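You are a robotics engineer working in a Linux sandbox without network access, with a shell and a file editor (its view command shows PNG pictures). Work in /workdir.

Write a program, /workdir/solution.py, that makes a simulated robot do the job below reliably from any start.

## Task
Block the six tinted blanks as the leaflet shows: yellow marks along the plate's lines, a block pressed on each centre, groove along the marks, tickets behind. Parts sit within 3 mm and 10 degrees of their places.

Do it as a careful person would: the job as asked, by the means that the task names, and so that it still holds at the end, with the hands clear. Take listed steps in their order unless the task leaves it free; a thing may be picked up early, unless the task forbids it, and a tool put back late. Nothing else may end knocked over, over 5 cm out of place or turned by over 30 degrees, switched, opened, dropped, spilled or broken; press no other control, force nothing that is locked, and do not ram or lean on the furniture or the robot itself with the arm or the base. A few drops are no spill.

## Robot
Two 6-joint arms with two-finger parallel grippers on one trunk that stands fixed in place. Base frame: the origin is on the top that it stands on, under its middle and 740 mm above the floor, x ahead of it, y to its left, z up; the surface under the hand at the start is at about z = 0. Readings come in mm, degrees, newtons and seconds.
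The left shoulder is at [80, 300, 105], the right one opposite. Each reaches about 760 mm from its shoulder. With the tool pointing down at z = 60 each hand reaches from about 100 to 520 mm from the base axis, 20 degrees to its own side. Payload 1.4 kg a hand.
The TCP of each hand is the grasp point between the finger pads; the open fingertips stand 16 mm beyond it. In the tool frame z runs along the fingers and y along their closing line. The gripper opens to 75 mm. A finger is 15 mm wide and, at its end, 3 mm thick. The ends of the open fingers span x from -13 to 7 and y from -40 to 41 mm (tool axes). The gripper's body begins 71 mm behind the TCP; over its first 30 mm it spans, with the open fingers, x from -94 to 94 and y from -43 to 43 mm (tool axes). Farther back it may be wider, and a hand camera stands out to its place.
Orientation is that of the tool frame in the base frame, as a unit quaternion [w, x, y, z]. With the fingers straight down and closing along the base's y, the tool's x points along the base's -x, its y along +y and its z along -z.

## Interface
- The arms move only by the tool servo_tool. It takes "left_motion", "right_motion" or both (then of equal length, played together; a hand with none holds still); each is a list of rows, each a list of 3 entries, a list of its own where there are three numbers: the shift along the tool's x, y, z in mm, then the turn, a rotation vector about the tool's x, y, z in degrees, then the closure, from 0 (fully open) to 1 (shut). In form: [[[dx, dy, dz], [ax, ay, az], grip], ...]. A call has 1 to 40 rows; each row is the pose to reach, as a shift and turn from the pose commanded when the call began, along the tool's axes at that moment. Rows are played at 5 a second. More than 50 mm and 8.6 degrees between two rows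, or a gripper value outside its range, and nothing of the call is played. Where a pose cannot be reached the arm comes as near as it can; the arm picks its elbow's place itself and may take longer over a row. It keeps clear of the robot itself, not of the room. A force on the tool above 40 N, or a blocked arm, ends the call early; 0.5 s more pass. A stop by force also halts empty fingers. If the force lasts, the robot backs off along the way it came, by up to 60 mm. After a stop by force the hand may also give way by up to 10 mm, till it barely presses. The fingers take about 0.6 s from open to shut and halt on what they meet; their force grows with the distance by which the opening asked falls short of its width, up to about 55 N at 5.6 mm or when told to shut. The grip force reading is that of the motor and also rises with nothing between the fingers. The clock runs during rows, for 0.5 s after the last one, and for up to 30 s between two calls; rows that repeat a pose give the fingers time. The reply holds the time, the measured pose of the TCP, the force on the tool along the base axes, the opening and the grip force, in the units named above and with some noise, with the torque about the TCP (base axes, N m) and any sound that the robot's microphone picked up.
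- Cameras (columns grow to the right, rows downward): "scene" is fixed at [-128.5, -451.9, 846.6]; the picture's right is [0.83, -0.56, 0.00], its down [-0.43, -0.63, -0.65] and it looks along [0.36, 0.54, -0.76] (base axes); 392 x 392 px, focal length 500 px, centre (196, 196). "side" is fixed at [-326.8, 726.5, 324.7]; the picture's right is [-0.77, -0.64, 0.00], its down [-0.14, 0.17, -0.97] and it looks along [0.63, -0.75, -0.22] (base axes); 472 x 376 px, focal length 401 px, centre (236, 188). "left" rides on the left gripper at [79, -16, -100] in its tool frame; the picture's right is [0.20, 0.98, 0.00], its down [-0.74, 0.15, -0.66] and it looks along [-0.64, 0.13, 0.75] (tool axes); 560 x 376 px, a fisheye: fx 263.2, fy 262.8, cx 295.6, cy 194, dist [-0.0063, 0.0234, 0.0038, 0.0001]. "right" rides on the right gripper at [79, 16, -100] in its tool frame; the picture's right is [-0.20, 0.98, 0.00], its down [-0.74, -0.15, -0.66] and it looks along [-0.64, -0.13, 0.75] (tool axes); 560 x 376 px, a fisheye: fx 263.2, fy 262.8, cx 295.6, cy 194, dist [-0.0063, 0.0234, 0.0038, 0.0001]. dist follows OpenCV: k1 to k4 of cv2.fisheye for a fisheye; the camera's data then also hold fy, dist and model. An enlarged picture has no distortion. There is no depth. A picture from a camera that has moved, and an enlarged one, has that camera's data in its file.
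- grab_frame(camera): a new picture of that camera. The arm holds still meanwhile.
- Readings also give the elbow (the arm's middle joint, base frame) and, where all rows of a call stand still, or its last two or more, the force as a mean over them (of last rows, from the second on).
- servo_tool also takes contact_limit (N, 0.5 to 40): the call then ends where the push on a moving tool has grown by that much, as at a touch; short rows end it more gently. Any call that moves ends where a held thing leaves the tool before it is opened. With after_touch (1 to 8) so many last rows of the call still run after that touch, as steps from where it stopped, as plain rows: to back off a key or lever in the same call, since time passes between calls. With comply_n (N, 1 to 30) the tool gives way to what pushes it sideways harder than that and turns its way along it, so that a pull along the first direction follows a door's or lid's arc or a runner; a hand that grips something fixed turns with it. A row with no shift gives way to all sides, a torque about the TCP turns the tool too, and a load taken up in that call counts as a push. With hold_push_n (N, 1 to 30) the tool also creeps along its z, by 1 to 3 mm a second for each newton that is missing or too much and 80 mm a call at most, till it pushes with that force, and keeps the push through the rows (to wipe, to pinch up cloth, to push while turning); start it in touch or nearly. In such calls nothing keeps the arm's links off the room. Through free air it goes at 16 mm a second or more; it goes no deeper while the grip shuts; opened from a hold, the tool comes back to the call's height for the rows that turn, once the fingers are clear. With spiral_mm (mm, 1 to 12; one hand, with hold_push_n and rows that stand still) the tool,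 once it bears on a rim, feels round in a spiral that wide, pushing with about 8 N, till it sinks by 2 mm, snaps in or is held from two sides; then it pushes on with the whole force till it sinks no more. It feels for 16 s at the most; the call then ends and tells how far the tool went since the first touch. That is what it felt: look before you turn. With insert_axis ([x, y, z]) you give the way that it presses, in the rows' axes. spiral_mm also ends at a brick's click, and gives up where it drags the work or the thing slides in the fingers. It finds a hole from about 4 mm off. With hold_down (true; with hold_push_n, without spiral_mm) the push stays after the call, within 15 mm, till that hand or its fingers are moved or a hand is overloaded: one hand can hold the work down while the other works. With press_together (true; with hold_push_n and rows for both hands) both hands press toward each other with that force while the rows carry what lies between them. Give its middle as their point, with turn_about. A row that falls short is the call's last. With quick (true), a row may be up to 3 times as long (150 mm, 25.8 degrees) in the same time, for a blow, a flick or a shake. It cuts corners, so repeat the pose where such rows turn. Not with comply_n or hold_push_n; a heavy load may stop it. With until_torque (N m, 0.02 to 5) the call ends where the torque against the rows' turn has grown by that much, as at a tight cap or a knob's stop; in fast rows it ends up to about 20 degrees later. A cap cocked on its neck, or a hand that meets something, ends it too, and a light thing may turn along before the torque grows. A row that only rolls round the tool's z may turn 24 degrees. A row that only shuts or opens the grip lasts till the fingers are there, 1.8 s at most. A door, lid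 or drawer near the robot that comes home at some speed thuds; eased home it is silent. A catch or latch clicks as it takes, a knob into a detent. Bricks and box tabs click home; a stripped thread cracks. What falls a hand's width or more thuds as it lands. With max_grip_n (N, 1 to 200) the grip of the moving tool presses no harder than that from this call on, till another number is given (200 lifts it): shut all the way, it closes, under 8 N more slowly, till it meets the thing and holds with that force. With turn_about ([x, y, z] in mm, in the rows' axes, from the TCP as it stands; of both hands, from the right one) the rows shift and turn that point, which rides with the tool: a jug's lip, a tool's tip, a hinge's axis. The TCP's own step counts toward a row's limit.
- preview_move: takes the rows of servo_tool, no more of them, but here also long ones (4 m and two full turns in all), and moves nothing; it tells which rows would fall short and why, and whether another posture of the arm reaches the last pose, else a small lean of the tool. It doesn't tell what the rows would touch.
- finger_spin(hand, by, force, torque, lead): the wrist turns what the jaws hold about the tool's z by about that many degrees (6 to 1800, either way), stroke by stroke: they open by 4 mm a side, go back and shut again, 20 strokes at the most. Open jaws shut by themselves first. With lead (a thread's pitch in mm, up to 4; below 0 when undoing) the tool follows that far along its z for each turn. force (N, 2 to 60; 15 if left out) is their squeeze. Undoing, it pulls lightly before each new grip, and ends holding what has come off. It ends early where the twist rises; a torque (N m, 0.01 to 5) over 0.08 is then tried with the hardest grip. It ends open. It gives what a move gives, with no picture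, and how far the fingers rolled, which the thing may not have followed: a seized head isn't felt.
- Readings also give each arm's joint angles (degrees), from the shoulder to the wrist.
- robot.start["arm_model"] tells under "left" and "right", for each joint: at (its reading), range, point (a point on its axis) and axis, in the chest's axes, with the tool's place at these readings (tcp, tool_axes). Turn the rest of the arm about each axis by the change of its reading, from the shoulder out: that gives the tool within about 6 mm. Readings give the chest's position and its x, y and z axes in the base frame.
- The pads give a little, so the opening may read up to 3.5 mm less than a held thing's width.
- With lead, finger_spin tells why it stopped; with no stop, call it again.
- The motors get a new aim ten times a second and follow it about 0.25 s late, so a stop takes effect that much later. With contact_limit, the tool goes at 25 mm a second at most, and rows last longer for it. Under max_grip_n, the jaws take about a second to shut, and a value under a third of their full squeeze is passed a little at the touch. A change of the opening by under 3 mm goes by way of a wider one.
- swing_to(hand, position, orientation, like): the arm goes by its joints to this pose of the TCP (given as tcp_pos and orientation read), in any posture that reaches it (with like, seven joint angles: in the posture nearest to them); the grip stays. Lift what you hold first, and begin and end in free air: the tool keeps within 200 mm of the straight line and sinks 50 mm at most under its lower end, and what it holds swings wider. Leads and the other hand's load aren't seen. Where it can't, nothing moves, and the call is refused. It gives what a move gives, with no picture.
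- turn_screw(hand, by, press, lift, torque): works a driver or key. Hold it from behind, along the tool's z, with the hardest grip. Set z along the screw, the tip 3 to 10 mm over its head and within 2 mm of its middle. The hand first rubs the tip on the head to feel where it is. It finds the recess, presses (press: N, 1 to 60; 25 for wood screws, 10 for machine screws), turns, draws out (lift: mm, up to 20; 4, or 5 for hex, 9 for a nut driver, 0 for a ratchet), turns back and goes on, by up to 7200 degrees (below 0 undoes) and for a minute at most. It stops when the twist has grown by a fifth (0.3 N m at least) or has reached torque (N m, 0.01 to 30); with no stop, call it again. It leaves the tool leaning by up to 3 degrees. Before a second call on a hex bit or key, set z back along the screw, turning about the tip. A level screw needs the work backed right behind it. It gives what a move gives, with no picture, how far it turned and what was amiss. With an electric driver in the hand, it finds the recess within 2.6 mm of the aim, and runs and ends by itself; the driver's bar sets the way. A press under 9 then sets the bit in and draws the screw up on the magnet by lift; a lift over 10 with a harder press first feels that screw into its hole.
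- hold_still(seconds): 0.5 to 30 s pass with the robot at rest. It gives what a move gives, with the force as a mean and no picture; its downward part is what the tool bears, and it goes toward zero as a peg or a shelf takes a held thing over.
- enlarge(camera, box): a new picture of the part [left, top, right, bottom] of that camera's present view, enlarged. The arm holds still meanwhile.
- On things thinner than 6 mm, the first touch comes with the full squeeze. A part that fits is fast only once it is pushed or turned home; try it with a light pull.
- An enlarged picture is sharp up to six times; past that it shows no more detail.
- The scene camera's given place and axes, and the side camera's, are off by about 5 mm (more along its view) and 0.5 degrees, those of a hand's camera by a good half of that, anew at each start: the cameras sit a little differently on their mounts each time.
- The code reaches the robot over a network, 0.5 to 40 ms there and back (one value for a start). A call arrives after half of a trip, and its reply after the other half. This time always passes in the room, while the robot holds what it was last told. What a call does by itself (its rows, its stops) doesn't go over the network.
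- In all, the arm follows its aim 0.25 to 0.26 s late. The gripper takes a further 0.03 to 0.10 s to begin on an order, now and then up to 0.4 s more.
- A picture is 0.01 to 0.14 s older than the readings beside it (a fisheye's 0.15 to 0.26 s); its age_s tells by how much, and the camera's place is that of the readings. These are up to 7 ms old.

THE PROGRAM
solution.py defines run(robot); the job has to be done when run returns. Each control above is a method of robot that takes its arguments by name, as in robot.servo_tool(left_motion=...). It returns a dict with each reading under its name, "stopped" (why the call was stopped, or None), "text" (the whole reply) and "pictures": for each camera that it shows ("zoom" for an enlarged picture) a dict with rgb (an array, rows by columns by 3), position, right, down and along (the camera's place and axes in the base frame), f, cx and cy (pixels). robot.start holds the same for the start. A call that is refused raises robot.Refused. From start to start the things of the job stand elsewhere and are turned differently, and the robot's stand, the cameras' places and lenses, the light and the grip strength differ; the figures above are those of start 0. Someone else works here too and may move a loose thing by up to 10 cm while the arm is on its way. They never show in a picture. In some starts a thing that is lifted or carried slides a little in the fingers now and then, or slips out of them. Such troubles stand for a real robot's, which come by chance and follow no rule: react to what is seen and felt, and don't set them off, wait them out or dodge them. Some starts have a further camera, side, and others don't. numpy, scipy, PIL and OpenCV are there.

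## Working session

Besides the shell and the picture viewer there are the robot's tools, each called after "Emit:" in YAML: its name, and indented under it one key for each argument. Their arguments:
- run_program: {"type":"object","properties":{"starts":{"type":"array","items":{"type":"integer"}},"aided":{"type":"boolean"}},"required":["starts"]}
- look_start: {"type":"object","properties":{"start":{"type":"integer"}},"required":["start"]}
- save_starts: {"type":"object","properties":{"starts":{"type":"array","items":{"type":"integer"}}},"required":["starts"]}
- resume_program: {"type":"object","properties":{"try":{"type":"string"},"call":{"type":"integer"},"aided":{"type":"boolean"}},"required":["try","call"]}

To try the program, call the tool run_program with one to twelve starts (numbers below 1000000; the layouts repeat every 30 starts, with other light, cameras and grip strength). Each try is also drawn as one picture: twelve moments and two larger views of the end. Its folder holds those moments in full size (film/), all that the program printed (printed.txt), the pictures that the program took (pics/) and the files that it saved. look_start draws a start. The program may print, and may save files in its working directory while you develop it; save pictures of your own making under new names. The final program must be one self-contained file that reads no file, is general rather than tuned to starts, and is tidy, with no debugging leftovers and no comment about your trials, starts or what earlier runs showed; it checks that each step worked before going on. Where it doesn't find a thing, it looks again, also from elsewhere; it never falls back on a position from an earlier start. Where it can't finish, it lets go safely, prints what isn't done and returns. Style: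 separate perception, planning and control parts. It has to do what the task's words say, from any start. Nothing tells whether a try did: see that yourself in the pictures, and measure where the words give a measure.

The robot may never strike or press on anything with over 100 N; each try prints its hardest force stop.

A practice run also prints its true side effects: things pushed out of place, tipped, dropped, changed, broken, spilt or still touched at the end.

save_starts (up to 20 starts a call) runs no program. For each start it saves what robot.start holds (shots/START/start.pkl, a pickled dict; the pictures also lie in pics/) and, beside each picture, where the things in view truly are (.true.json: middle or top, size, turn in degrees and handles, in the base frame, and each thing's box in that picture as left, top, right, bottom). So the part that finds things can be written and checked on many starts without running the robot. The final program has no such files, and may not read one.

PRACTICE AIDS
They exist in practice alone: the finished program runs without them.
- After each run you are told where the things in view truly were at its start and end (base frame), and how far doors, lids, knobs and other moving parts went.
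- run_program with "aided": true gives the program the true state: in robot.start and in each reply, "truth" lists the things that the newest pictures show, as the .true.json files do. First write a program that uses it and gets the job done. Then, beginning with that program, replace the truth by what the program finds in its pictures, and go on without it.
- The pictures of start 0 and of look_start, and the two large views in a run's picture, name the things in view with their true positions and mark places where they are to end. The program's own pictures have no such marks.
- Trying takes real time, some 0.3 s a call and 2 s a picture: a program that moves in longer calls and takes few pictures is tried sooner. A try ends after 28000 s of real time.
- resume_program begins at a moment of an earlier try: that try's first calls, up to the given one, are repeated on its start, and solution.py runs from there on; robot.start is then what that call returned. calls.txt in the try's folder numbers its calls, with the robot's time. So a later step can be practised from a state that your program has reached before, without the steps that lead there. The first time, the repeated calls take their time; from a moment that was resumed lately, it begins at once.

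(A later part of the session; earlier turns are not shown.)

```bash
cd /workdir && cat src/30_trace.py src/32_scene.py
```

```text
# ======================================================================================
# Perception
# ======================================================================================

class Picture:
    """A picture with its lens. Points are given in the camera's own frame."""

    def __init__(self, data, white=None):
        self.rgb = np.asarray(data["rgb"], np.float32)
        self.height, self.width = self.rgb.shape[:2]
        self.focal = np.array([data["f"], data.get("fy", data["f"])], float)
        self.centre = np.array([data["cx"], data["cy"]], float) - 0.5
        self.fisheye = np.array(data["dist"]) if data.get("model") == "fisheye" else None
        self.pose = shift(*data["position"])
        axes = np.array([data["right"], data["down"], data["along"]], float).T
        self.pose[:3, :3] = Rotation.from_matrix(axes).as_matrix()
        self.white = self._white() if white is None else white
        self.balanced = self.rgb / self.white
        red, green, blue = np.moveaxis(self.balanced, -1, 0)
        self.channels = [(red + green + blue) / 3, np.minimum(red, green) - blue,
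                         red - 1.3 * np.maximum(green, blue), blue - 1.3 * red]

    def _white(self):
        """The colour that the pale surfaces have in this picture."""
        pixels = self.rgb[::4, ::4].reshape(-1, 3) + 1
        darkest = pixels.min(axis=1)
        pale = pixels[darkest >= np.percentile(darkest, 75)]
        return np.median(pale, axis=0).astype(np.float32)

    def project(self, points):
        if self.fisheye is None:
            plane = points[..., :2] / np.maximum(points[..., 2:], 1e-3)
        else:
            off_axis = np.maximum(np.linalg.norm(points[..., :2], axis=-1), 1e-9)
            angle = np.arctan2(off_axis, points[..., 2])
            bent = angle * np.polyval([*self.fisheye[::-1], 1], angle ** 2)
            plane = points[..., :2] * (bent / off_axis)[..., None]
        return plane * self.focal + self.centre

    def shows(self, points, border=4):
        pixels = self.project(points)
        inside = (pixels > border) & (pixels < [self.width - 1 - border, self.height - 1 - border])
        return inside.all(axis=-1) & (points[..., 2] > 0.5 * np.linalg.norm(points, axis=-1))

    @staticmethod
    def read(image, pixels):
        pixels = pixels.astype(np.float32)
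        return cv2.remap(image, pixels[..., 0], pixels[..., 1], cv2.INTER_LINEAR,
                         borderMode=cv2.BORDER_REPLICATE)


@dataclass
class Fit:
    state: np.ndarray
    covariance: np.ndarray
    found: np.ndarray        # for each edge point, whether the picture shows it there

    @property
    def share(self):
        return float(self.found.mean()) if len(self.found) else 0.0


class Tracer:
    """Fits a state so that the edges which it predicts lie on the edges of a picture.

    place(state) gives the edges in the camera's frame. The state has a Gaussian prior.
    """

    STEP = 0.5               # pixels between the samples across an edge
    FAINT, CLEAR = 0.025, 0.09

    def __init__(self, picture, place, mean, covariance):
        self.picture, self.place = picture, place
        self.mean, self.covariance = np.asarray(mean, float), covariance
        self.root = np.linalg.cholesky(covariance + 1e-9 * np.eye(len(mean)))
        self.noise = max(0.5, picture.focal[0] / 700)
        self.random = np.random.default_rng(0)

    def fit(self):
        guess = np.zeros(len(self.mean))
        for scale in (1.0, 0.4):
            guess, spread = self._search(guess, scale)
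            if spread < 8:
                break
        return self.polish(self.mean + self.root @ guess)

    def polish(self, state):
        guess = np.linalg.solve(self.root, state - self.mean)
        for reach in (5, 3.5, 2.5):
            guess, information, found = self._refine(guess, reach * self.noise)
        covariance = self.root @ np.linalg.inv(information) @ self.root.T
        return Fit(self.mean + self.root @ guess, covariance, found)

    def _linearise(self, guess):
        """The edges in the picture, and how fast each moves across itself with the state."""
        project, state = self.picture.project, self.mean + self.root @ guess
        edges = self.place(state)
        pixels = project(edges.point)
        along = unit(project(edges.point + 0.1 * edges.tangent) - pixels)
        across = along @ [[0, 1], [-1, 0]]
        scale = 10 * ((project(edges.point - 0.1 * edges.inward) - pixels) * across).sum(axis=1)
        across *= np.where(scale < 0, -1, 1)[:, None]
        rates = [((project(self.place(state + 0.01 * column).point) - pixels) * across).sum(axis=1)
                 for column in self.root.T]
        return edges, pixels, along, across, np.abs(scale), 100 * np.array(rates).T

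    def _responses(self, edges, pixels, along, across, scale, reach):
        """How much the picture looks like each edge, at offsets of up to reach across it."""
        count, spare = int(reach / self.STEP) + 2, 28
        offsets = np.arange(-count - spare, count + spare + 1) * self.STEP
        profiles = np.zeros((len(edges), len(offsets)), np.float32)
        for channel in np.unique(edges.channel):
            rows = edges.channel == channel
            line = pixels[rows, None] + across[rows, None] * offsets[:, None]
            for aside in (-2, -1, 0, 1, 2):
                profiles[rows] += self.picture.read(self.picture.channels[channel],
                                                    line + aside * along[rows, None]) / 5
        fall = -7 * ndimage.gaussian_filter1d(profiles, 1.8, axis=1, order=1)
        fall *= np.where(edges.sign == LOWER, -1, 1)[:, None]
        fall[edges.sign == EITHER] = np.abs(fall[edges.sign == EITHER])
        half = np.where(edges.width > 0, np.clip(np.round(edges.width * scale), 3, 20), 0)
        columns = np.arange(spare, spare + 2 * count + 1)
        outer = np.take_along_axis(fall, columns + half.astype(int)[:, None], axis=1)
        inner = -np.take_along_axis(fall, columns - half.astype(int)[:, None], axis=1)
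        stripe = 0.6 * np.minimum(outer, inner) + 0.2 * (outer + inner)
        return np.where(edges.width[:, None] > 0, stripe, outer), offsets[columns]

    def _search(self, guess, scale):
        """A cross-entropy search of the prior, from blurred to sharp, for the best match."""
        *seen, rates = self._linearise(guess)
        rates = rates * scale
        spread = np.linalg.norm(rates, axis=1)
        typical = float(np.median(spread))
        if typical < self.noise:
            return guess, typical
        response, offsets = self._responses(*seen, min(90, 3.5 * np.percentile(spread, 80) + 3))
        peaks = (response >= ndimage.maximum_filter1d(response, 5, axis=1)) * np.clip(
            (response - self.FAINT) / (self.CLEAR - self.FAINT), 0, 1).astype(np.float32)
        basis = np.linalg.svd(rates, full_matrices=False)[2][:12].T
        some = np.linspace(0, len(rates) - 1, min(len(rates), 300)).astype(int)
        moves, peaks = (rates[some] @ basis / self.STEP).astype(np.float32), peaks[some]
        blurred = {}

        def merit(samples, blur):
            level = max(0, int(round(2 * np.log2(max(blur / self.noise, 1)))))
            if level not in blurred:
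                sigma = self.noise * 2 ** (level / 2) / self.STEP
                near = np.minimum(ndimage.gaussian_filter1d(peaks, sigma, axis=1) * 2.5 * sigma, 1)
                blurred[level] = np.pad(near - near.mean(axis=1, keepdims=True), ((0, 0), (1, 1)))
            table = blurred[level]
            columns = (samples.astype(np.float32) @ moves.T + (table.shape[1] / 2)).astype(int)
            match = table[np.arange(len(table)), np.clip(columns, 0, table.shape[1] - 1)].sum(axis=1)
            return match - 0.4 * ((guess + scale * samples @ basis.T) ** 2).sum(axis=1)

        results = [np.zeros(basis.shape[1])]
        for sharpness in (0.5, 0.3, 0.2) if typical > 3 * self.noise else (0.4,):
            centre, shape = results[0], 1.5 * np.eye(basis.shape[1])
            for _ in range(14):
                samples = self.random.multivariate_normal(centre, shape, 1200, method="cholesky")
                blur = np.sqrt(np.median(((moves @ shape) * moves).sum(axis=1))) * self.STEP
                best = samples[np.argsort(merit(samples, sharpness * blur))[-50:]]
                centre, shape = best.mean(axis=0), 0.15 * shape + 0.9 * np.cov(best.T)
                if blur < self.noise:
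                    break
            results.append(centre)
        results = np.array(results)
        return guess + scale * basis @ results[merit(results, 1.4 * self.noise).argmax()], typical

    def _refine(self, guess, reach):
        """One robust least-squares step onto the nearest edges."""
        *seen, rates = self._linearise(guess)
        response, offsets = self._responses(*seen, reach)
        rows = np.arange(len(response))
        best = 1 + (response * np.exp(-0.5 * (offsets / reach) ** 2))[:, 1:-1].argmax(axis=1)
        for _ in range(2):
            uphill = np.sign(response[rows, best + 1] - response[rows, best - 1]).astype(int)
            better = response[rows, best + uphill] > response[rows, best]
            best = np.clip(best + uphill * better, 1, len(offsets) - 2)
        before, peak, after = (response[rows, best + k] for k in (-1, 0, 1))
        bend = np.minimum(before - 2 * peak + after, -1e-9)
        gap = offsets[best] + self.STEP * np.clip(0.5 * (before - after) / bend, -1, 1)
        trust = np.clip((peak - self.FAINT) / (self.CLEAR - self.FAINT), 0, 1)
        trust *= (peak >= before) & (peak >= after)
        step = np.zeros_like(guess)
        for _ in range(6):
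            miss = (gap - rates @ step) / max(self.noise, reach / 4)
            weighted = rates.T * trust / (1 + miss ** 2) ** 2 / (2 * self.noise) ** 2
            information = weighted @ rates + np.eye(len(guess))
            step = np.linalg.solve(information, weighted @ gap - guess)
        found = (trust > 0.1) & (np.abs(gap - rates @ step) < 1.6 * self.noise)
        return guess + step, information, found


@dataclass(eq=False)
class Part:
    """A blank, block or ticket. Its pose is kept relative to the fixture or hand that has it."""

    kind: str
    colour: str
    model: Model
    support: str
    local: np.ndarray
    redness: float = 0.0

    def __str__(self):
        return f"{self.colour} {self.kind}"


class Scene:
    """What is known of the bench: the fixtures, the parts, and how far the arms read off.

    The fixtures' (x, y, yaw) and both arms' errors form one Gaussian estimate.
    """

    SLOTS = {"plate": np.arange(0, 3), "left board": np.arange(3, 6), "right board": np.arange(6, 9),
             "left": np.arange(9, 20), "right": np.arange(20, 31)}
    ARM_ERRORS = (1.2, 1.2, 1.2, 3.5, 2.5, 3.5, 25, 15, 10, 0.5, 1.0)
    STOCK = {"blank": 6, "block": 6, "ticket": 3}

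    def __init__(self):
        self.state, self.covariance = np.zeros(31), np.zeros((31, 31))
        self.fixtures, self.parts, self.arms = [], [], {}

    def add_arm(self, arm):
        """Enters an arm. Whatever its errors, its fingertips are at first about where they read."""
        self.arms[arm.side] = arm
        self.loosen(arm.side, self.ARM_ERRORS)
        self.tighten(lambda state: self.frame(arm.side, state)[:3, 3], 3.0)

    def all_of(self, kind):
        return [part for part in self.parts if part.kind == kind]

    def missing(self):
        return [kind for kind, count in self.STOCK.items() if len(self.all_of(kind)) < count]

    def add_part(self, part):
        """Adds a part and names its tint: by rank, once all of its kind are known."""
        self.parts.append(part)
        if part.kind != "block":
            tints = ["green", "grey", "brown"]
            part.colour = tints[np.searchsorted([-0.14, 0.11], part.redness)]
            ranked = sorted(self.all_of(part.kind), key=lambda other: other.redness)
            if len(ranked) == self.STOCK[part.kind]:
                for rank, other in enumerate(ranked):
                    other.colour = tints[3 * rank // len(ranked)]

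    def loosen(self, name, spread):
        """Adds doubt to the first of a fixture's or an arm's numbers."""
        slot = self.SLOTS[name][:len(spread)]
        self.covariance[slot, slot] += np.square(spread)

    def tighten(self, measure, spread):
        """Takes it that a function of the state is what the estimate says, to within a spread."""
        rates = np.array([measure(self.state + 0.01 * step) - measure(self.state)
                          for step in np.eye(len(self.state))]) / 0.01
        links = self.covariance @ rates
        doubt = rates.T @ links + spread ** 2 * np.eye(rates.shape[1])
        self.covariance = self.covariance - links @ np.linalg.solve(doubt, links.T)

    def frame(self, name, state=None):
        """The true pose of a fixture or of a hand."""
        values = (self.state if state is None else state)[self.SLOTS[name]]
        if name in self.arms:
            return self.arms[name].kinematics.forward(self.arms[name].joints, values)
        return flat(*values)

    def pose(self, part, state=None):
        return self.frame(part.support, state) @ part.local

    def put(self, part, pose, support=None):
        """Notes a part's pose; without a support it goes with the nearest fixture."""
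        part.support = support or min(self.fixtures, key=lambda name: distance(self.frame(name), pose))
        part.local = inverse(self.frame(part.support)) @ pose

    def things(self, state=None):
        """Each fixture and part with its model and pose."""
        return ([(name, FIXTURES[name], self.frame(name, state)) for name in self.fixtures]
                + [(part, part.model, self.pose(part, state)) for part in self.parts])

    def solids(self, state=None):
        """Every solid that can hide something, with its owner."""
        solids = [(owner, solid.at(pose)) for owner, model, pose in self.things(state)
                  for solid in model.solids]
        for side, arm in self.arms.items():
            pose = self.frame(side, state)
            solids += [(side, solid.at(pose)) for solid in hand_solids(round(arm.opening))]
        return solids

    def obstacles(self, but):
        """What a hand must keep clear of, but for the parts named."""
        feet = [ROBOT_FOOT.at(shift(*arm.kinematics.base[:2])) for arm in self.arms.values()]
        return [ROBOT_FOOT, *feet] + [solid.at(pose) for owner, model, pose in self.things()
                                      if owner not in but for solid in model.solids + model.slab]

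    def floors(self, points):
        """The height of whatever would bear a part at each (x, y)."""
        heights = np.zeros(len(points))
        for solid in self.obstacles(but=[part for part in self.parts
                                         if part.kind != "blank" or part.support in self.arms]):
            top = solid.wire[:, 2].max()
            over = solid.clearance(np.c_[points, np.full(len(points), top - 1)]) < 0
            heights[over] = np.maximum(heights[over], top)
        return heights

    def view(self, arm, picture, state=None):
        return View(picture, self.frame(arm.side, state) @ arm.mount, self.solids(state))

    def anchor(self, name, place, arm, picture):
        """Enters a fixture just spotted, if it can be traced there.

        Where it lies in the picture is surer than where it lies on the bench.
        """
        def pixels(state):
            pose = inverse(self.frame(arm.side, state) @ arm.mount) @ self.frame(name, state)
            return picture.project(carry(pose, corners)).ravel()

        before = self.state.copy(), self.covariance.copy(), self.fixtures
        slot, corners = self.SLOTS[name], [(x, y, PLATE_TOP) for x in (-60, 60) for y in (-60, 60)]
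        self.fixtures = [other for other in self.fixtures if other != name] + [name]
        self.state[slot] = place
        self.covariance[slot, :] = self.covariance[:, slot] = 0
        self.loosen(name, (30, 30, 8))
        self.tighten(pixels, 5.0)
        if self.align(arm, picture, name):
            return True
        self.state, self.covariance, self.fixtures = before
        return False

    def align(self, arm, picture, wanted=None):
        """Corrects the estimate by a hand camera's picture, if the fixtures can be traced in it.

        Where one of them traces badly, the estimate may be too sure, so it is doubted and tried again.
        """
        fit, shares = self._trace_fixtures(arm, picture)
        if min(shares.values(), default=1) < 0.6:
            self.covariance, sure = self.covariance.copy(), self.covariance
            self.loosen(arm.side, np.full(6, 1.0))
            for name in self.fixtures:
                self.loosen(name, (8, 8, 1.5))
            wide, wide_shares = self._trace_fixtures(arm, picture)
            self.covariance = sure
            if wide_shares and wide.share > fit.share + 0.06:
                fit, shares = wide, wide_shares
        if wanted and shares.get(wanted, 0) < 0.5 or shares and fit.share < 0.5:
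            return False
        if shares:
            self.state, self.covariance = fit.state, (fit.covariance + fit.covariance.T) / 2
        return True

    def _trace_fixtures(self, arm, picture):
        """The best fit of the state to a picture, and how well each fixture in view traces by it."""
        def place(state):
            to_camera = inverse(self.frame(arm.side, state) @ arm.mount)
            return Edges.join(edges.at(to_camera @ self.frame(name, state))
                              for name, edges in visible.items())

        state = self.state
        for again in (False, True):
            view = self.view(arm, picture, state)
            visible = {name: view.visible(FIXTURES[name], self.frame(name, state), name, margin=2)
                       for name in self.fixtures}
            owners = np.repeat(self.fixtures, [len(edges) for edges in visible.values()])
            if len(owners) < 30:
                return None, {}
            tracer = Tracer(picture, place, self.state, self.covariance)
            fit = tracer.polish(state) if again else tracer.fit()
            state = fit.state
        return fit, {name: fit.found[owners == name].mean()
                     for name, edges in visible.items() if len(edges) >= min(60, len(owners) / 3)}


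class View:
    """A picture with its camera's true pose, and the solids that may stand in its way."""

    def __init__(self, picture, pose, solids):
        self.picture, self.pose, self.solids = picture, pose, solids
        self.eye, self.to_camera = pose[:3, 3], inverse(pose)

    def pixels(self, points):
        return self.picture.project(carry(self.to_camera, points))

    def sees(self, points, owner=None, margin=1.0, only=None):
        """Which points show past all solids but their owner's; with only, past those owners'."""
        seen = self.picture.shows(carry(self.to_camera, points))
        for other, solid in self.solids:
            if other != owner and (only is None or other in only):
                seen[seen] = ~solid.hides(self.eye, points[seen], margin)
        return seen

    def visible(self, model, pose, owner, margin=1.0):
        """The model's edges that would show with the thing at that pose."""
        edges = model.edges.at(pose)
        seen = edges.facing(self.eye) & self.sees(edges.point, owner, margin)
        ends = edges.point + edges.clear[:, None] * unit(edges.point - self.eye)
        for solid in model.solids:
            seen[seen] = ~solid.at(pose).hides(self.eye, ends[seen], -0.4)
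        return model.edges[seen]

    def trace(self, model, pose, spread, part=None):
        """Fits a part near a pose. Gives the new pose, and the share of its edges that show.

        Its coloured edges tell most, so their share counts once more, in a geometric mean.
        """
        state, covariance = np.zeros(6), np.diag(np.square(spread))
        for again in (False, True):
            edges = self.visible(model, pose @ twist(state), part)
            if len(edges) < 12:
                return pose, 0.0
            tracer = Tracer(self.picture, lambda s: edges.at(self.to_camera @ pose @ twist(s)),
                            np.zeros(6), covariance)
            fit = tracer.polish(state) if again else tracer.fit()
            state = fit.state
        coloured = fit.found[edges.channel != LIGHT]
        return pose @ twist(state), np.sqrt(fit.share * (coloured.mean() if len(coloured) >= 6 else fit.share))

    def colours(self, points, owner):
        """The colours at those of the points that show, darkest first."""
        colours = self.picture.read(self.picture.balanced, self.pixels(points)[None])[0]
        colours = colours[self.sees(points, owner)]
        return colours[np.argsort(colours.sum(axis=1))]

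    def from_above(self, grid, z):
        """The picture laid onto a grid of (x, y) at a height, and where that grid shows."""
        points = np.dstack([grid, np.full(grid.shape[:2], z)])
        coarse = points[::3, ::3]
        seen = self.sees(coarse.reshape(-1, 3), margin=3, only=("left", "right"))
        seen = seen.reshape(coarse.shape[:2]).repeat(3, 0).repeat(3, 1)[:len(grid), :grid.shape[1]]
        return self.picture.read(self.picture.balanced, self.pixels(points)), seen
```

```bash
cd /workdir && cat src/34_spot.py src/36_eyes.py src/50_control.py
```

```text
def grid_about(centre, half, pitch):
    xs, ys = (middle + np.arange(-round(h / pitch), round(h / pitch) + 1) * pitch
              for middle, h in zip(centre, np.broadcast_to(half, 2)))
    return np.dstack(np.meshgrid(xs, ys, indexing="ij"))


def high_pass(image, seen, sigma):
    weight = seen.astype(np.float32)
    local = cv2.GaussianBlur(image * weight, (0, 0), sigma)
    return weight * (image - local / (cv2.GaussianBlur(weight, (0, 0), sigma) + 1e-3))


def shade(rgb):
    return np.log(rgb.mean(axis=-1) + 0.05)


def hue(rgb, high, low):
    """By how much the colour channels named high exceed those named low."""
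    levels = np.log(rgb + 0.05)
    return levels[..., high].min(axis=-1) - levels[..., low].max(axis=-1)


def inside(x, y, xs, ys):
    return (x > xs[0]) & (x < xs[1]) & (y > ys[0]) & (y < ys[1])


def plate_sketch(x, y):
    """The plate from above, as layers of (height, what to measure, its usual range, drawing)."""
    slab = inside(x, y, *PLATE_OUTLINE) * 1.0
    ink = 0.4 * inside(x, y, (-81, -73), (-48, 48))
    ink += (np.abs(np.abs(x) - 40) < 0.5) * (np.abs(wrap(y, 80)) > 20) * slab
    for row in (y, y + 80):
        ink += inside(x, row, (19, 33), (42.5, 45)) | inside(x, row, (18.5, 21), (33, 45))
        ink += 0.7 * inside(x, row, (-61, -47), (33, 46))
    return [(PLATE_TOP, shade, 0.15, slab - ink), (PLATE_TOP, lambda c: hue(c, [1], [0]), 0.05, -slab)]


def board_sketch(x, y):
    blanks = sum(np.hypot(x - seat, y) < BLANK_RADIUS for seat in BOARD_SEATS)
    return [(BOARD_SEAT_TOP + BLANK_RIM, shade, 0.6, -1.0 * blanks),
            (LINER_TOP, lambda c: hue(c, [0, 1], [2]), 0.15, inside(x, y, *LINER) * 1.0)]


SKETCHES = {"plate": plate_sketch, "left board": board_sketch,
            "right board": lambda x, y: board_sketch(x, -y)}


BENCH = (330.0, 200.0), (300.0, 600.0)        # middle and half size of the area searched
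BESIDE = {"left board": (-30, 200), "right board": (-30, -200)}      # about where, from the plate
PITCH = 2.5


def match_sketch(view, name, grid):
    """For each point of the grid, how well a fixture's sketch matches there, and at which yaw."""
    border, sigma = 56, 5
    fine = grid_about((0, 0), border * PITCH, PITCH / 3)
    layers = []
    for z, measure, usual, _ in SKETCHES[name](fine[..., 0], fine[..., 1]):
        rgb, seen = view.from_above(grid, z)
        layer = np.clip(high_pass(measure(rgb), seen, sigma) / usual, -1, 1)
        layers.append(np.pad(layer, border))
    yaws, matches = np.arange(-24, 25, 3), []
    for yaw in yaws:
        local = fine @ turn(Z, yaw)[:2, :2]
        match = 0
        for layer, (*_, drawing) in zip(layers, SKETCHES[name](local[..., 0], local[..., 1])):
            drawing = cv2.resize(drawing.astype(np.float32), (2 * border + 1,) * 2,
                                 interpolation=cv2.INTER_AREA)
            drawing -= cv2.GaussianBlur(drawing, (0, 0), sigma)
            match = match + cv2.matchTemplate(layer, drawing, cv2.TM_CCOEFF_NORMED) / len(layers)
        matches.append(match)
    return np.max(matches, axis=0), yaws[np.argmax(matches, axis=0)]


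def spot_fixture(view, name, centre):
    """The best match of one fixture near a point: (match, (x, y, yaw))."""
    grid = grid_about(centre, 240, PITCH)
    match, yaw = match_sketch(view, name, grid)
    cell = np.unravel_index((match * (np.abs(grid - centre).max(axis=-1) < 120)).argmax(), match.shape)
    return float(match[cell]), (*grid[cell], yaw[cell])


def spot_fixtures(view):
    """The best match of the plate with a board on either side: {name: (x, y, yaw)}."""
    grid = grid_about(*BENCH, PITCH)
    maps = {name: match_sketch(view, name, grid) for name in SKETCHES}
    window = np.array([300.0, 150.0])
    total = maps["plate"][0].copy()
    for name, offset in BESIDE.items():
        nearby = ndimage.maximum_filter(maps[name][0], (window / PITCH).astype(int))
        total += ndimage.shift(nearby, -np.divide(offset, PITCH), order=0)
    cells = {"plate": np.unravel_index(total.argmax(), total.shape)}
    for name, offset in BESIDE.items():
        near = (np.abs(grid - grid[cells["plate"]] - offset) <= window / 2).all(axis=-1)
        cells[name] = np.unravel_index((maps[name][0] * near).argmax(), total.shape)
    return {name: (*grid[cell], maps[name][1][cell]) for name, cell in cells.items()}


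def spot_discs(view, centre, half, z, measure, radius):
    """The middles (x, y) of the patches of about that radius in which the measure is high."""
    pitch = radius / 8
    grid = grid_about(centre, half + 2 * radius, pitch)
    rgb, seen = view.from_above(grid, z)
    level, seen = np.clip(measure(rgb), 0, 1), seen.astype(np.float32)
    away = np.linalg.norm(grid_about((0, 0), 2 * radius, pitch), axis=-1) / radius

    def mean(mask):
        kernel = mask.astype(np.float32) / mask.sum()
        return cv2.filter2D(level * seen, -1, kernel) / np.maximum(cv2.filter2D(seen, -1, kernel), 0.6)

    contrast = mean(away < 0.95) - mean((away > 1.2) & (away < 1.7))
    peaks = (contrast > 0.35) & (contrast == ndimage.maximum_filter(contrast, 15))
    return [point for point in grid[peaks] if np.abs(point - centre).max() < half]


def darkness(rgb):
    return (0.55 - rgb.mean(axis=-1)) / 0.2


def block_colour(colour):
    """A measure that is high on such a block. Red has to be redder than a brown blank."""
    high, low, least = ([0], [1, 2], 0.35) if colour == "red" else ([2], [0, 1], 0.15)
    return lambda rgb: (hue(rgb, high, low) - least) / 0.25


def redness_of(colours):
    """How red a tint is, by the darker half of its colours, which is free of glare; or None."""
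    if len(colours) < 10:
        return None
    return float(hue(np.median(colours[:len(colours) // 2], axis=0), [0], [1]))


def best_trace(view, model, guesses, spread, part=None):
    """The pose that traces best from several guesses, or None if none of them does.

    A part that is not yet known has to show more of its edges than a known one.
    """
    traces = [view.trace(model, guess, spread, part) for guess in guesses]
    pose, share = max(traces, key=lambda trace: trace[1])
    return pose if share > (0.54 if part else 0.68) else None


# How far a part may be from where it is thought to be, along and about its own axes.
STANDING_SPREADS = {"blank": (3, 3, 0.6, 0.5, 0.5, 8), "block": (3, 3, 0.6, 3, 3, 8),
                    "ticket": (1.5, 1, 1.5, 2, 0.5, 1)}
HELD_SPREADS = {"blank": (1.5, 1.5, 1.5, 3, 3, 3), "block": (1.5, 1.5, 1.5, 3, 3, 3),
                "ticket": (1.8, 0.5, 1.5, 0.8, 3, 0.8)}
TICKET_STANDS = ([("left board", flat(x, HOLDER_Y, -90, BOARD_TOP)) for x in BOARD_HOLDERS]
                 + [("plate", flat(SLOT_X, y, -90, PLATE_TOP)) for y in COLUMNS.values()])


def between_pads(local, kind, contact):
    """A part's pose in the hand, once the pads have centred it and squared its sides."""
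    if kind == "ticket":
        spin = Rotation.align_vectors([Y * np.sign(local[1, 1])], [local[:3, 1]])[0]
    else:
        spin = Rotation.align_vectors([local[:3, 2] * (1, 0, 1)], [local[:3, 2]])[0]
    squared = twist(np.r_[carry(local, contact * Z) * (1, 0, 1), 0, 0, 0])
    squared[:3, :3] = spin.as_matrix() @ local[:3, :3]
    return squared @ shift(z=-contact)


def near_face(view, pose):
    """The pose of a ticket's face toward the camera, or None where it is seen nearly edge-on."""
    toward = unit(carry(inverse(pose), view.eye) - 30 * Z)[1]
    return pose @ shift(y=np.sign(toward) * TICKET_THICKNESS / 2) if abs(toward) > 0.17 else None


def trace_ticket(view, stand, part=None):
    """The upright pose and the redness of a ticket that leans in a slot; None where unknown.

    Its redness counts only where its face shows, with the label paler than the card.
    """
    pose = best_trace(view, TICKET, [stand @ turn(X, lean) for lean in (0, -3.5, 3.5)],
                      STANDING_SPREADS["ticket"], part)
    if pose is None:
        return None, None
    face = near_face(view, pose)
    if face is None:
        return stand, None
    card, label = (view.colours(carry(face, points), part) for points in (TICKET_TINT, TICKET_LABEL))
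    if min(len(card), len(label)) < 10 or shade(label[len(label) // 4]) - shade(card[3 * len(card) // 4]) < 0.2:
        return stand, None
    rise = (inverse(stand) @ pose)[2, 3]
    return stand @ shift(z=rise * (abs(rise) > 3)), redness_of(card)


def trace_standing(view, kind, model, guesses, part=None):
    """The level pose and the redness of a part at about one of the guesses; None where unknown."""
    if kind == "ticket":
        return trace_ticket(view, guesses[0], part)
    pose = best_trace(view, model, guesses, STANDING_SPREADS[kind], part)
    if pose is None:
        return None, None
    level = flat(*pose[:2, 3], yaw_of(pose), guesses[0][2, 3])
    return level, redness_of(view.colours(carry(level, BLANK_TINT), part)) if kind == "blank" else 0.0


def trace_held(view, part, hand):
    """The pose of a part between the fingers, in which it may have slid, or None."""
    local = between_pads(part.local, "ticket", TICKET_HEIGHT - 9) if part.kind == "ticket" else part.local
    for widening in (1, 3):
        pose = best_trace(view, part.model, [hand @ local], np.multiply(HELD_SPREADS[part.kind], widening), part)
        if pose is not None:
            return pose
    return None


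class Eyes:
    """Takes the pictures and keeps the scene up to date with them."""

    def __init__(self, robot, scene):
        self.robot, self.scene = robot, scene

    def fixed_view(self, camera):
        picture = Picture(self.robot.grab_frame(camera=camera)["pictures"][camera])
        return View(picture, picture.pose, [])

    def grab(self, arm):
        picture = Picture(self.robot.grab_frame(camera=arm.side)["pictures"][arm.side])
        if not arm.calibrated and not arm.load and arm.opening > 60:
            self.calibrate(arm, picture)
        return picture

    def zoom(self, view, arm, points):
        """A closer view of these points, taken from where the view was."""
        wide, pixels = view.picture, view.pixels(points)
        size = np.array([wide.width, wide.height])
        half = np.clip(np.ptp(pixels, axis=0).max() / 2 + 16, 45, size.min() / 2)
        middle = np.clip((pixels.min(axis=0) + pixels.max(axis=0)) / 2, half, size - half)
        box = np.r_[middle - half, middle + half].round().astype(int).tolist()
        close = Picture(self.robot.enlarge(camera=arm.side, box=box)["pictures"]["zoom"], wide.white)
        return View(close, view.pose @ inverse(wide.pose) @ close.pose, view.solids)

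    def calibrate(self, arm, picture):
        """Finds how the camera sits on its hand, by the outline of the open fingers."""
        def mount(state):
            return shift(*state[:3]) @ arm.mount @ twist(np.r_[0, 0, 0, state[3:]])

        edges = finger_edges(arm.opening, arm.sign)
        close = self.zoom(View(picture, arm.mount, []), arm, edges.point).picture
        fit = Tracer(close, lambda state: edges.at(inverse(mount(state))), np.zeros(6),
                     np.diag(np.square([3.5] * 3 + [0.3] * 3))).fit()
        if fit.share > 0.7:
            arm.mount, arm.calibrated = mount(fit.state), True

    def find_fixture(self, arm, name, centre):
        """Adds a fixture to the scene, if it can be made out near a point."""
        picture = self.grab(arm)
        match, place = spot_fixture(self.scene.view(arm, picture), name, centre)
        return match > 0.2 and self.scene.anchor(name, place, arm, picture)

    def look(self, arm):
        """A view by a hand's camera, with the hand's true pose brought up to date."""
        for _ in range(2):
            picture = self.grab(arm)
            if self.scene.align(arm, picture):
                return self.scene.view(arm, picture)
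        raise Setback(f"the {arm.side} camera cannot make out the plate or a board")

    def close_on(self, view, arm, parts):
        points = [carry(self.scene.pose(part), part.model.edges.point) for part in parts]
        return self.zoom(view, arm, np.concatenate(points))

    def follow(self, arm, *parts):
        """Looks, and measures anew these parts, held or standing. Each has to be near its place."""
        parts, view = [part for part in parts if part], self.look(arm)
        close = self.close_on(view, arm, parts)
        for part in parts:
            if not self.measure(close, part):
                raise Setback(f"the {part} is not where it was", part)

    def measure(self, view, part):
        """Traces a known part anew. Tells whether it shows about where it was."""
        if part.support in self.scene.arms:
            pose = trace_held(view, part, self.scene.frame(part.support))
        else:
            pose, _ = trace_standing(view, part.kind, part.model, [self.scene.pose(part)], part)
        if pose is not None:
            self.scene.put(part, pose, part.support)
        return pose is not None

    def discover(self, view, arm, centre, half):
        """Adds to the scene the parts that stand within half of a point and are not yet known."""
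        searches = [("blank", None, BLANK, darkness, BLANK_RADIUS, BLANK_RIM)]
        searches += [("block", colour, model, block_colour(colour), 11, 7) for colour, model in BLOCKS.items()]
        for kind, colour, model, measure, radius, height in searches:
            for spot in spot_discs(view, centre, half, 22, measure, radius):
                for point in self.footings(view, np.r_[spot, 22], height):
                    if self.is_known(kind, point):
                        break
                    guesses = [flat(*point[:2], yaw, point[2]) for yaw in range(0, 180, 20)]
                    if self.identify(view, arm, kind, colour, model, guesses):
                        break
        for name, local in TICKET_STANDS:
            if name in self.scene.fixtures:
                pose = self.scene.frame(name) @ local
                shows = view.sees(carry(pose, [(x, 0, 45) for x in (-25, 0, 25)]), only=self.scene.arms)
                if distance(pose, shift(*centre)) < half and shows.all() and near_face(view, pose) is not None:
                    if not self.is_known("ticket", pose[:3, 3]):
                        self.identify(view, arm, "ticket", None, TICKET, [pose])

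    def footings(self, view, spot, height):
        """Where a part could stand that shows at a spot, this high over its underside."""
        levels = np.arange(31.0, -1, -0.5)
        shares = (levels + height - view.eye[2]) / (spot[2] - view.eye[2])
        points = view.eye[:2] + shares[:, None] * (spot - view.eye)[:2]
        floors = self.scene.floors(points)
        return np.c_[points, floors][(floors >= levels) & (floors < levels + 0.5)]

    def is_known(self, kind, point):
        """Whether a known part stands so near a point that no other of its kind could be there."""
        within = {"blank": 45, "block": 17, "ticket": 15}[kind]
        return any(distance(self.scene.pose(part), shift(*point)) < within for part in self.scene.all_of(kind))

    def identify(self, view, arm, kind, colour, model, guesses):
        """Looks closely at a place, and adds the part if it is there."""
        close = self.zoom(view, arm, carry(guesses[0], model.edges.point))
        pose, redness = trace_standing(close, kind, model, guesses)
        if redness is None or self.is_known(kind, pose[:3, 3]):
            return False
        part = Part(kind, colour, model, "plate", pose, redness)
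        self.scene.put(part, pose)
        self.scene.add_part(part)
        view.solids += [(part, solid.at(pose)) for solid in model.solids]
        return True


# ======================================================================================
# Control
# ======================================================================================

def reported_pose(reply, side):
    pose = shift(*reply[f"{side}_tcp_pos"])
    pose[:3, :3] = Rotation.from_quat(np.roll(reply[f"{side}_orientation"], -1)).as_matrix()
    return pose


class Arm:
    """One arm. Poses are true ones: the errors that the scene has found turn them into readings.

    The joints are springs with friction, so each is aimed a little past where it is to stop.
    By how much is learnt on the way, as a sag plus the friction against the motion.
    """

    FRICTION = (0.23, 0.7, 0.55, 0.62, 0.42, 0.4)                  # degrees, to begin with
    STIFFNESS = np.array([1.4, 1.4, 1.4, 0.25, 0.18, 0.18])        # N m per degree
    FULL_OPENING = 75.0

    def __init__(self, robot, side, scene):
        self.robot, self.side, self.scene = robot, side, scene
        self.sign = 1 if side == "left" else -1
        self.kinematics = Kinematics(robot.start, side)
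        self.mount = (inverse(reported_pose(robot.start, side))
                      @ Picture(robot.start["pictures"][side]).pose)
        self.calibrated, self.closure, self.slipped = False, 0.0, False
        self.sag, self.friction = np.zeros(6), np.array(self.FRICTION)
        self.note(robot.start)
        self.aimed = self.joints
        scene.add_arm(self)

    @property
    def pose(self):
        return self.scene.frame(self.side)

    @property
    def errors(self):
        return self.scene.state[Scene.SLOTS[self.side]]

    @property
    def load(self):
        return next((part for part in self.scene.parts if part.support == self.side), None)

    def note(self, reply):
        """Takes in a reply's readings."""
        angles = np.array(reply[f"{self.side}_joint angles"])[Kinematics.JOINTS]
        self.joints = self.kinematics.solve(reported_pose(reply, self.side), seed=angles)[0][0]
        self.opening = reply[f"{self.side}_grip_width"]
        self.force = np.array(reply.get(f"{self.side}_mean force", reply[f"{self.side}_contact_force"]))

    def forward(self, joints):
        return self.kinematics.forward(joints, self.errors)

    def solve(self, poses):
        return self.kinematics.solve(poses, self.errors)

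    def rates(self, joints, point):
        return self.kinematics.rates(joints, point, self.errors)

    def aim(self, aims, **options):
        """Plays one row for each aim of the joints."""
        for first in range(0, len(aims), 22):
            batch, before = np.array(aims[first:first + 22]), self.joints
            to_tool = inverse(self.kinematics.forward(self.aimed))
            steps = [untwist(to_tool @ pose) for pose in self.kinematics.forward(batch)]
            rows = [[step[:3].tolist(), step[3:].tolist(), self.closure] for step in steps]
            try:
                reply = self.robot.servo_tool(**{f"{self.side}_motion": rows}, **options)
            except self.robot.Refused as refusal:
                self.aimed = self.joints
                raise Setback(f"a move of the {self.side} arm was refused: {refusal}") from None
            self.note(reply)
            moved = np.abs(self.joints - before).max()
            self.scene.loosen(self.side, np.full(6, min(0.15, moved) + min(0.25, 0.006 * moved)))
            trouble = reply["stopped"] or next((key for key in reply if "out of reach" in key), None)
            self.aimed = self.joints if trouble else batch[-1]
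            if trouble:
                self.slipped |= "left the tool" in trouble
                raise Setback(f"the {self.side} arm stopped: {trouble}")

    def follow(self, postures, pace=1.0, free=True):
        """Moves the joints through the postures. A move in free air teaches how they lag."""
        forward = self.kinematics.forward
        aims, here, run = [], self.joints, np.zeros(6)
        for posture in postures:
            change = (posture - here) * (np.abs(posture - here) > 0.12)
            run = np.where(run * change < 0, change, run + change)
            step = untwist(inverse(forward(here)) @ forward(posture))
            turned = max(np.linalg.norm(step[3:]), np.abs(posture - here).max())
            count = 1 + int(max(np.linalg.norm(step[:3]) / 32, turned / 6) / pace)
            aims += list(np.linspace(here, posture, count + 1)[1:] + self.sag + np.sign(run) * self.friction)
            here = posture
        self.aim(aims + [aims[-1]])
        if free:
            short = np.clip(here - self.joints, -1.5, 1.5) * (np.abs(run) > 1.2)
            self.sag += 0.3 * short
            self.friction = np.clip(self.friction + 0.08 * short * np.sign(run), 0.1, 1.5)

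    def move(self, pose, **manner):
        """Goes straight to a pose nearby."""
        here = self.pose
        step = untwist(inverse(here) @ pose)
        shares = np.linspace(0, 1, 2 + int(np.linalg.norm(step[:3]) / 25))[1:]
        self.follow(self.solve([here @ twist(share * step) for share in shares])[0], **manner)

    def travel(self, pose):
        """Goes up, across over everything on the bench, and down to a pose."""
        self.follow(route(self, pose))

    def trim(self, pose, point):
        """The turns of shoulder and wrist that take a point of the hand where it is at a pose.

        They also bring the hand's heading there. Base and elbow stay: their steps are coarse.
        """
        used, turns = [Kinematics.SHOULDER, *Kinematics.WRIST], np.zeros(6)
        for _ in range(3):
            here = self.forward(self.joints + turns)
            spin = Rotation.from_matrix(pose[:3, :3] @ here[:3, :3].T).as_rotvec()
            error = np.r_[carry(pose, point) - carry(here, point), spin[2]]
            rates = self.rates(self.joints + turns, carry(here, point))[np.ix_(used, [0, 1, 2, 5])]
            turns[used] += np.degrees(np.linalg.solve(rates.T, error))
        return turns

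    def misaim(self, pose, point):
        """By about how many mm each wrist joint keeps a point of the hand from a pose."""
        return self.trim(pose, point) * (0, 0, 0, 4.3, 3.0, 0.6)

    def poise(self, pose, point, height):
        """Goes to the posture from which the shoulder alone lowers a point of the hand to a pose."""
        postures, room = self.solve(pose)
        if room[0] < 0.5:
            raise Setback(f"the {self.side} hand cannot reach the pose that it needs")
        lever = self.rates(postures[0], carry(pose, point))[Kinematics.SHOULDER, 2]
        postures[0, Kinematics.SHOULDER] += np.degrees(height / lever)
        self.follow(postures, pace=0.4)

    def nudge(self, pose, point, within, height=None):
        """Taps the wrist joints until the shoulder alone can take a point of the hand to a pose.

        A joint jumps when it breaks free, so it gets short taps that grow until it moves.
        With a height, the point is kept about that far over the pose meanwhile.
        """
        rest, extra, last = self.joints + self.sag, np.zeros(6), np.zeros(6)
        for _ in range(8):
            if height and (carry(self.pose, point) - carry(pose, point))[2] < 0.6 * height:
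                self.level(shift(z=height) @ pose, point)
                rest = self.joints + self.sag
            turns = np.clip(self.trim(pose, point), -0.55, 0.55) * (np.abs(self.misaim(pose, point)) > within)
            if not turns.any():
                return
            extra *= turns * last > 0
            before, last = self.joints, turns
            rest[Kinematics.WRIST] = (before + self.sag)[Kinematics.WRIST]
            self.aim([rest, rest + 2 * turns + np.sign(turns) * (self.friction + 0.15 + extra), rest + turns])
            extra += 0.2 * (np.abs(self.joints - before) < 0.4 * np.abs(turns))

    def swing(self, pose, point):
        """Raises or lowers a point of the hand to its height at a pose, by the shoulder alone."""
        turns = self.trim(pose, point) * np.eye(6)[Kinematics.SHOULDER]
        self.follow([self.joints + turns], pace=0.12, free=False)

    def level(self, pose, point):
        """Swings, a little farther each time, until a point of the hand is at its height at a pose."""
        beyond = 0.0
        for _ in range(4):
            short = (carry(pose, point) - carry(self.pose, point))[2]
            if abs(short) < 1.3:
                return
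            beyond = beyond + 1.5 * np.sign(short) if beyond * short > 0 else 0.5 * np.sign(short)
            self.swing(shift(z=beyond) @ pose, point)

    def push(self, force, point, seconds=0.4):
        """Winds up the joints so that a point of the hand presses straight down. Zero eases off."""
        torques = -force * self.rates(self.joints, carry(self.pose, point))[:, 2] / 1000
        aims = np.linspace(self.aimed, self.joints + self.sag + torques / self.STIFFNESS, 5)[1:]
        self.aim([*aims] + [aims[-1]] * round(5 * seconds))

    def set_opening(self, opening):
        """The fingers take this opening during the next move."""
        self.closure = float(np.clip(1 - opening / self.FULL_OPENING, 0, 1))

    def grip(self, opening, **options):
        self.set_opening(opening)
        self.slipped = False
        self.aim([self.joints + self.sag] * 3, **options)
```

```bash
cd /workdir && cat devlog.py devwrap.py; tail -n 40 runs/025_start98/log.txt | cut -c1-220; ls runs/025_start98 | head
```

```text
# ---- development log
_LOG=[]
def _tilt(p): return np.degrees(np.arccos(np.clip(p[2,2],-1,1)))
def _f(v,n=1): return '['+' '.join(f'{x:.{n}f}' for x in np.ravel(v))+']'
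def _log(*a): _LOG.append(' '.join(map(str,a)))
def _wrap(cls,name,after=None,before=None):
    f=getattr(cls,name)
    def g(self,*a,**k):
        if before: before(self,*a,**k)
        try: r=f(self,*a,**k)
        except Setback as e:
            if not getattr(e,'seen',0): _log(f'!! setback #{_ncall()}',e); e.seen=1
            raise
        if after: after(self,r,*a,**k)
        return r
    setattr(cls,name,g)
_G={'goal':None,'fit':None,'al':'','grip':None}
def _ncall():
    r=_G['robot']; return len(r.calls) if 'calls' in r.__dict__ else r.i
_wrap(Eyes,'__init__',lambda s,r,robot,sc:_G.update(robot=robot))
_wrap(Tracer,'polish',lambda s,r,*a:_G.update(fit=r))
_wrap(View,'trace',lambda s,r,*a:_G.update(share=r[1],best=max(_G.get('best',0),r[1])))
_wrap(Scene,'_trace_fixtures',lambda s,r,*a:_G['tf'].append(r[0].share if r[1] else 9))
_wrap(Scene,'align',lambda s,r,arm,p,*a:_G.update(al=f"al {max(_G['tf']):.2f}") or (r or _log(f'  #{_ncall()} align failed',_G['al'])),lambda *a:_G.update(tf=[]))
_wrap(Job,'review',None,lambda s,p:_log(f'!! REVIEW #{_ncall()}',[x.name for x in p]))
_wrap(Scene,'anchor',lambda s,r,n,pl,*a:_log('anchor',f'#{_ncall()}',n,r,_G['al'],_f(pl,0),_f(s.state[s.SLOTS[n]])))
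def _meas(s,r,v,part):
    P=s.scene.pose(part);t=f"   #{_ncall()} {_G['al']} {part.kind} {_G['best']:.2f}"+(f" d{_f(_G['fit'].state)}" if np.abs(_G['fit'].state[:3]).max()>1.5 or not r else "")
    try:
        if part.support in s.scene.arms and _G['goal']:
            a=s.scene.arms[part.support];t+=f" miss{_f(untwist(inverse(_G['goal']())@P))} F{_f(a.force,0)}"
        elif part.support in s.scene.arms: t+=f" w{s.scene.arms[part.support].opening} held{_f(carry(part.local,(0,0,HANDLING[part.kind].contact)))}"
        elif _G['grip'] is not None:
            a=_G['arm'];t+=f" hand{_f(np.r_[(a.pose-P@_G['grip'])[:3,3],untwist(inverse(P@_G['grip'])@a.pose)[3:]])}"
        elif part is not _G.get('part') and _G['goal']:
            if r and np.abs(_G['fit'].state[:3]).max()<1.5 and _G['share']>.7: return
        elif _G['goal']: t+=f" AT{_f(untwist(inverse(_G['goal']())@P)[[0,1,5]])}"
    except Exception as e: t+=repr(e)
    _log(t)
_wrap(Eyes,'measure',_meas,lambda *a:_G.update(best=0))
_wrap(Eyes,'identify',lambda s,r,v,a,k,c,m,g:_log('  id',f'#{_ncall()}',k,_f(g[0][:3,3],0),f"{s.scene.parts[-1].colour} {s.scene.parts[-1].redness:.2f}" if r else 'NO',f"{_G['best']:.2f}"),lambda *a:_G.update(best=0))
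_wrap(Eyes,'calibrate',lambda s,r,a,p:_log('cal',a.side,a.calibrated,_f(_G['fit'].state),f"{_G['fit'].share:.2f}"))
_wrap(Handler,'pick',lambda s,r,p,pl:_G.update(grip=None),lambda s,p,pl:(_G.update(goal=None,grip=pl.grip,arm=pl.arm,part=p),_log(f"PICK #{_ncall()}",p,pl.arm.side,f"lean {180-_tilt(pl.grip):.0f} cost {pl.cost:.1f}",_f(s.scene.pose(p)[:3,3],0),'sag',_f(pl.arm.sag),'fr',_f(pl.arm.friction))))
_wrap(Arm,'poise',lambda s,r,*a:_log('    poise',_f(s.joints,0)))
_wrap(Handler,'place',lambda s,r,*a:_G.update(goal=None),lambda s,a,g,*b:_G.update(goal=g,grip=None))
_wrap(Arm,'aim')
_wrap(Eyes,'follow')
_wrap(Arm,'push',lambda s,r,f,*a,**k:f and _log(f'  #{_ncall()} push',round(f),_f(s.force)))
def _nb(s,p,pt,w,*h): _G['nb']=(_ncall(),s.misaim(p,pt))
_wrap(Arm,'nudge',lambda s,r,p,pt,w,*h:_log(f"    nudge {_ncall()-_G['nb'][0]}x",_f(_G['nb'][1][3:]),'->',_f(s.misaim(p,pt)[3:])),_nb)
_wrap(Handler,'put_back',None,lambda s,a,o:_log(f'PUT BACK #{_ncall()}'))
_wrap(Job,'inspect',None,lambda s:(_G.update(goal=None,grip=None),_log(f'INSPECT #{_ncall()}')))
_wrap(Job,'take_stock',None,lambda s,*h:(_G.update(goal=None,grip=None),s.scene.missing() and _log(f'STOCK #{_ncall()}',s.scene.missing(),_f(h,0))))
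_wrap(Job,'finish',lambda s,r:_log('END',f'#{_ncall()}',[p.name for st in s.steps for p in st if not s.holder(p)],*[f"\n  {p} {p.support} {_f(np.r_[p.local[:3,3],yaw_of(p.local)])}" for p in s.scene.parts]))
for _n in ('pick','place','steer','insert','press'): _wrap(Handler,_n)
_wrap(Eyes,'look')


# ---- development wrapper
import pickle as _pk, traceback as _tb, time as _tm
def _pack(r):
    if not isinstance(r,dict): return r
    r=dict(r)
    if r.get('pictures'): r['pictures']={k:{**p,'rgb':None} for k,p in r['pictures'].items()}
    return r
class _Rec:
    def __init__(s, robot):
        s._r=robot; s.start=robot.start; s.Refused=robot.Refused; s.calls=[]; s.notes=[]
    def __getattr__(s, name):
        f=getattr(s._r,name)
        def g(**kw):
            try: r=f(**kw)
            except s.Refused as e:
                s.calls.append((name,kw,('refused',str(e)))); raise
            s.calls.append((name,kw,_pack(r))); return r
        return g
_run=run
def run(robot):
    np.set_printoptions(precision=2,suppress=True,linewidth=200)
    rec=_Rec(robot)
    try: _run(rec)
    except Exception: print(_tb.format_exc()[-1200:])
    open("log.txt","w").write("\n".join(_LOG)+"\n")
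    _pk.dump((_pack(robot.start),rec.calls),open('rec.pkl','wb'))
  id #620 blank [501 385 0] NO 0.14
  id #621 ticket [371 352 8] NO 0.24
  id #622 ticket [441 356 8] NO 0.27
  id #623 ticket [454 85 10] NO 0.28
  id #626 blank [180 438 0] NO 0.00
  id #627 blank [500 356 0] NO 0.14
  id #628 ticket [371 352 8] NO 0.45
  id #629 ticket [441 356 8] NO 0.43
  id #630 ticket [476 358 8] brown 0.30 0.94
INSPECT #630
   #633 al 0.88 blank 0.99
   #634 al 0.88 block 0.94
   #635 al 0.88 ticket 1.00
   #636 al 0.88 blank 0.90
   #637 al 0.88 block 0.97
   #640 al 0.87 blank 0.99
   #641 al 0.87 block 0.75
   #642 al 0.87 blank 0.99
   #643 al 0.87 block 1.00
   #646 al 0.87 blank 0.97
   #647 al 0.87 block 0.84
   #648 al 0.87 ticket 1.00
   #649 al 0.87 blank 0.97
   #650 al 0.87 block 0.98
END #651 ['the brown ticket'] 
  grey blank plate [39.3 80.1 22.0 90.0] 
  brown blank plate [-40.8 1.3 22.0 90.0] 
  green blank plate [-40.6 -79.6 22.0 89.2] 
  red block plate [-40.2 79.4 30.0 90.1] 
  red block plate [-40.6 1.9 30.0 91.3] 
  red block plate [-40.7 -79.0 30.0 90.4] 
  green ticket plate [100.0 -80.0 10.0 -90.0] 
  grey ticket plate [100.0 80.0 10.0 -90.0] 
  brown blank plate [40.2 0.1 22.0 90.3] 
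  green blank plate [40.5 -81.2 22.0 90.0] 
  grey blank plate [-39.8 79.5 22.0 89.6] 
  blue block plate [39.3 -0.4 30.0 89.1] 
  blue block plate [38.9 80.3 30.0 91.0] 
  blue block plate [40.3 -81.0 30.0 -89.1] 
  brown ticket left board [136.5 65.0 7.6 -90.0]
calls.txt
film
film.png
log.txt
pics
printed.txt
rec.pkl
solution.py
```

```bash
cd /workdir && grep -n -i "ticket" runs/025_start98/log.txt | cut -c1-220 | head -40; cat runs/025_start98/printed.txt | tail -20 | cut -c1-200
```

```text
11:  id #16 ticket [369 353 8] green -0.50 1.00
12:  id #17 ticket [439 356 8] grey -0.05 0.98
13:  id #18 ticket [474 358 8] brown 0.29 0.99
161:PICK #414 grey ticket left lean 5 cost 0.5 [440 356 8] sag [-0.1 0.1 -0.2 0.1 -0.1 -0.1] fr [0.2 0.6 0.6 0.7 0.4 0.4]
162:   #417 al 0.70 ticket 0.98 hand[0.8 2.9 24.9 0.3 -0.1 0.0]
163:   #421 al 0.65 ticket 0.99 hand[-0.2 1.5 2.0 0.3 -0.0 -0.1]
164:   #425 al 0.74 ticket 0.97 w0.4 held[0.4 0.2 8.9]
165:   #428 al 0.84 ticket 0.98 miss[-2.8 -3.1 30.5 -0.6 0.7 0.3] F[-0 0 1]
167:   #431 al 0.82 ticket 0.93 miss[0.1 1.8 23.7 1.2 2.0 -0.2] F[3 0 2]
168:   #434 al 0.86 ticket 1.00 miss[-0.4 -0.2 11.0 -0.5 2.7 -0.0] F[-1 1 1]
169:   #437 al 0.81 ticket 0.93 miss[0.2 -0.0 -0.6 0.0 0.1 0.2] F[4 -1 1]
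170:   #441 al 0.85 ticket 1.00 AT[0.0 0.0 0.0]
171:PICK #441 green ticket left lean 25 cost 6.8 [370 353 8] sag [-0.1 0.2 -0.2 0.1 0.0 -0.1] fr [0.2 0.6 0.6 0.7 0.5 0.4]
172:   #445 al 0.82 ticket 1.00 hand[2.0 -1.5 27.2 -0.0 0.3 0.1]
173:   #448 al 0.80 ticket 0.96 hand[-1.1 -0.2 -0.8 0.5 -0.2 -0.2]
174:   #452 al 0.82 ticket 0.98 w0.3 held[-2.2 0.0 8.5]
175:   #455 al 0.83 ticket 0.94 miss[-6.1 -6.3 27.4 -1.3 0.6 0.2] F[0 0 1]
177:   #458 al 0.78 ticket 0.97 miss[1.9 0.0 21.4 1.1 -3.2 -0.2] F[2 -2 -0]
179:   #464 al 0.78 ticket 0.97 miss[0.0 1.1 22.3 1.2 -2.8 0.0] F[1 -1 1]
180:   #467 al 0.75 ticket 1.00 miss[-0.5 -0.4 8.3 -0.2 -1.8 -0.2] F[-4 2 -1]
181:   #470 al 0.75 ticket 0.94 miss[-0.4 0.4 1.0 -0.2 -0.3 0.2] F[-0 0 1]
182:   #474 al 0.85 ticket 0.95 AT[-0.0 0.0 -0.0]
183:!! REVIEW #474 ['the brown ticket']
184:STOCK #474 ['ticket'] []
190:  id #482 ticket [454 85 10] NO 0.32
192:  id #486 ticket [370 352 8] NO 0.29
193:  id #487 ticket [441 356 8] NO 0.41
208:  id #512 ticket [370 352 8] NO 0.24
209:  id #513 ticket [441 356 8] NO 0.27
210:  id #514 ticket [454 85 10] NO 0.28
213:  id #519 ticket [370 352 8] NO 0.52
214:  id #520 ticket [441 356 8] NO 0.41
215:  id #521 ticket [475 358 8] brown 0.31 0.95
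216:!! REVIEW #521 ['the brown ticket']
217:STOCK #521 ['ticket'] []
222:  id #534 ticket [370 352 8] NO 0.24
223:  id #535 ticket [441 356 8] NO 0.23
224:  id #536 ticket [454 85 10] NO 0.26
227:  id #541 ticket [370 352 8] NO 0.47
228:  id #542 ticket [441 356 8] NO 0.43
Looking again for the brown ticket
Looking again for the brown ticket
Looking again for the brown ticket
Looking again for the brown ticket
Not done: the brown ticket
```

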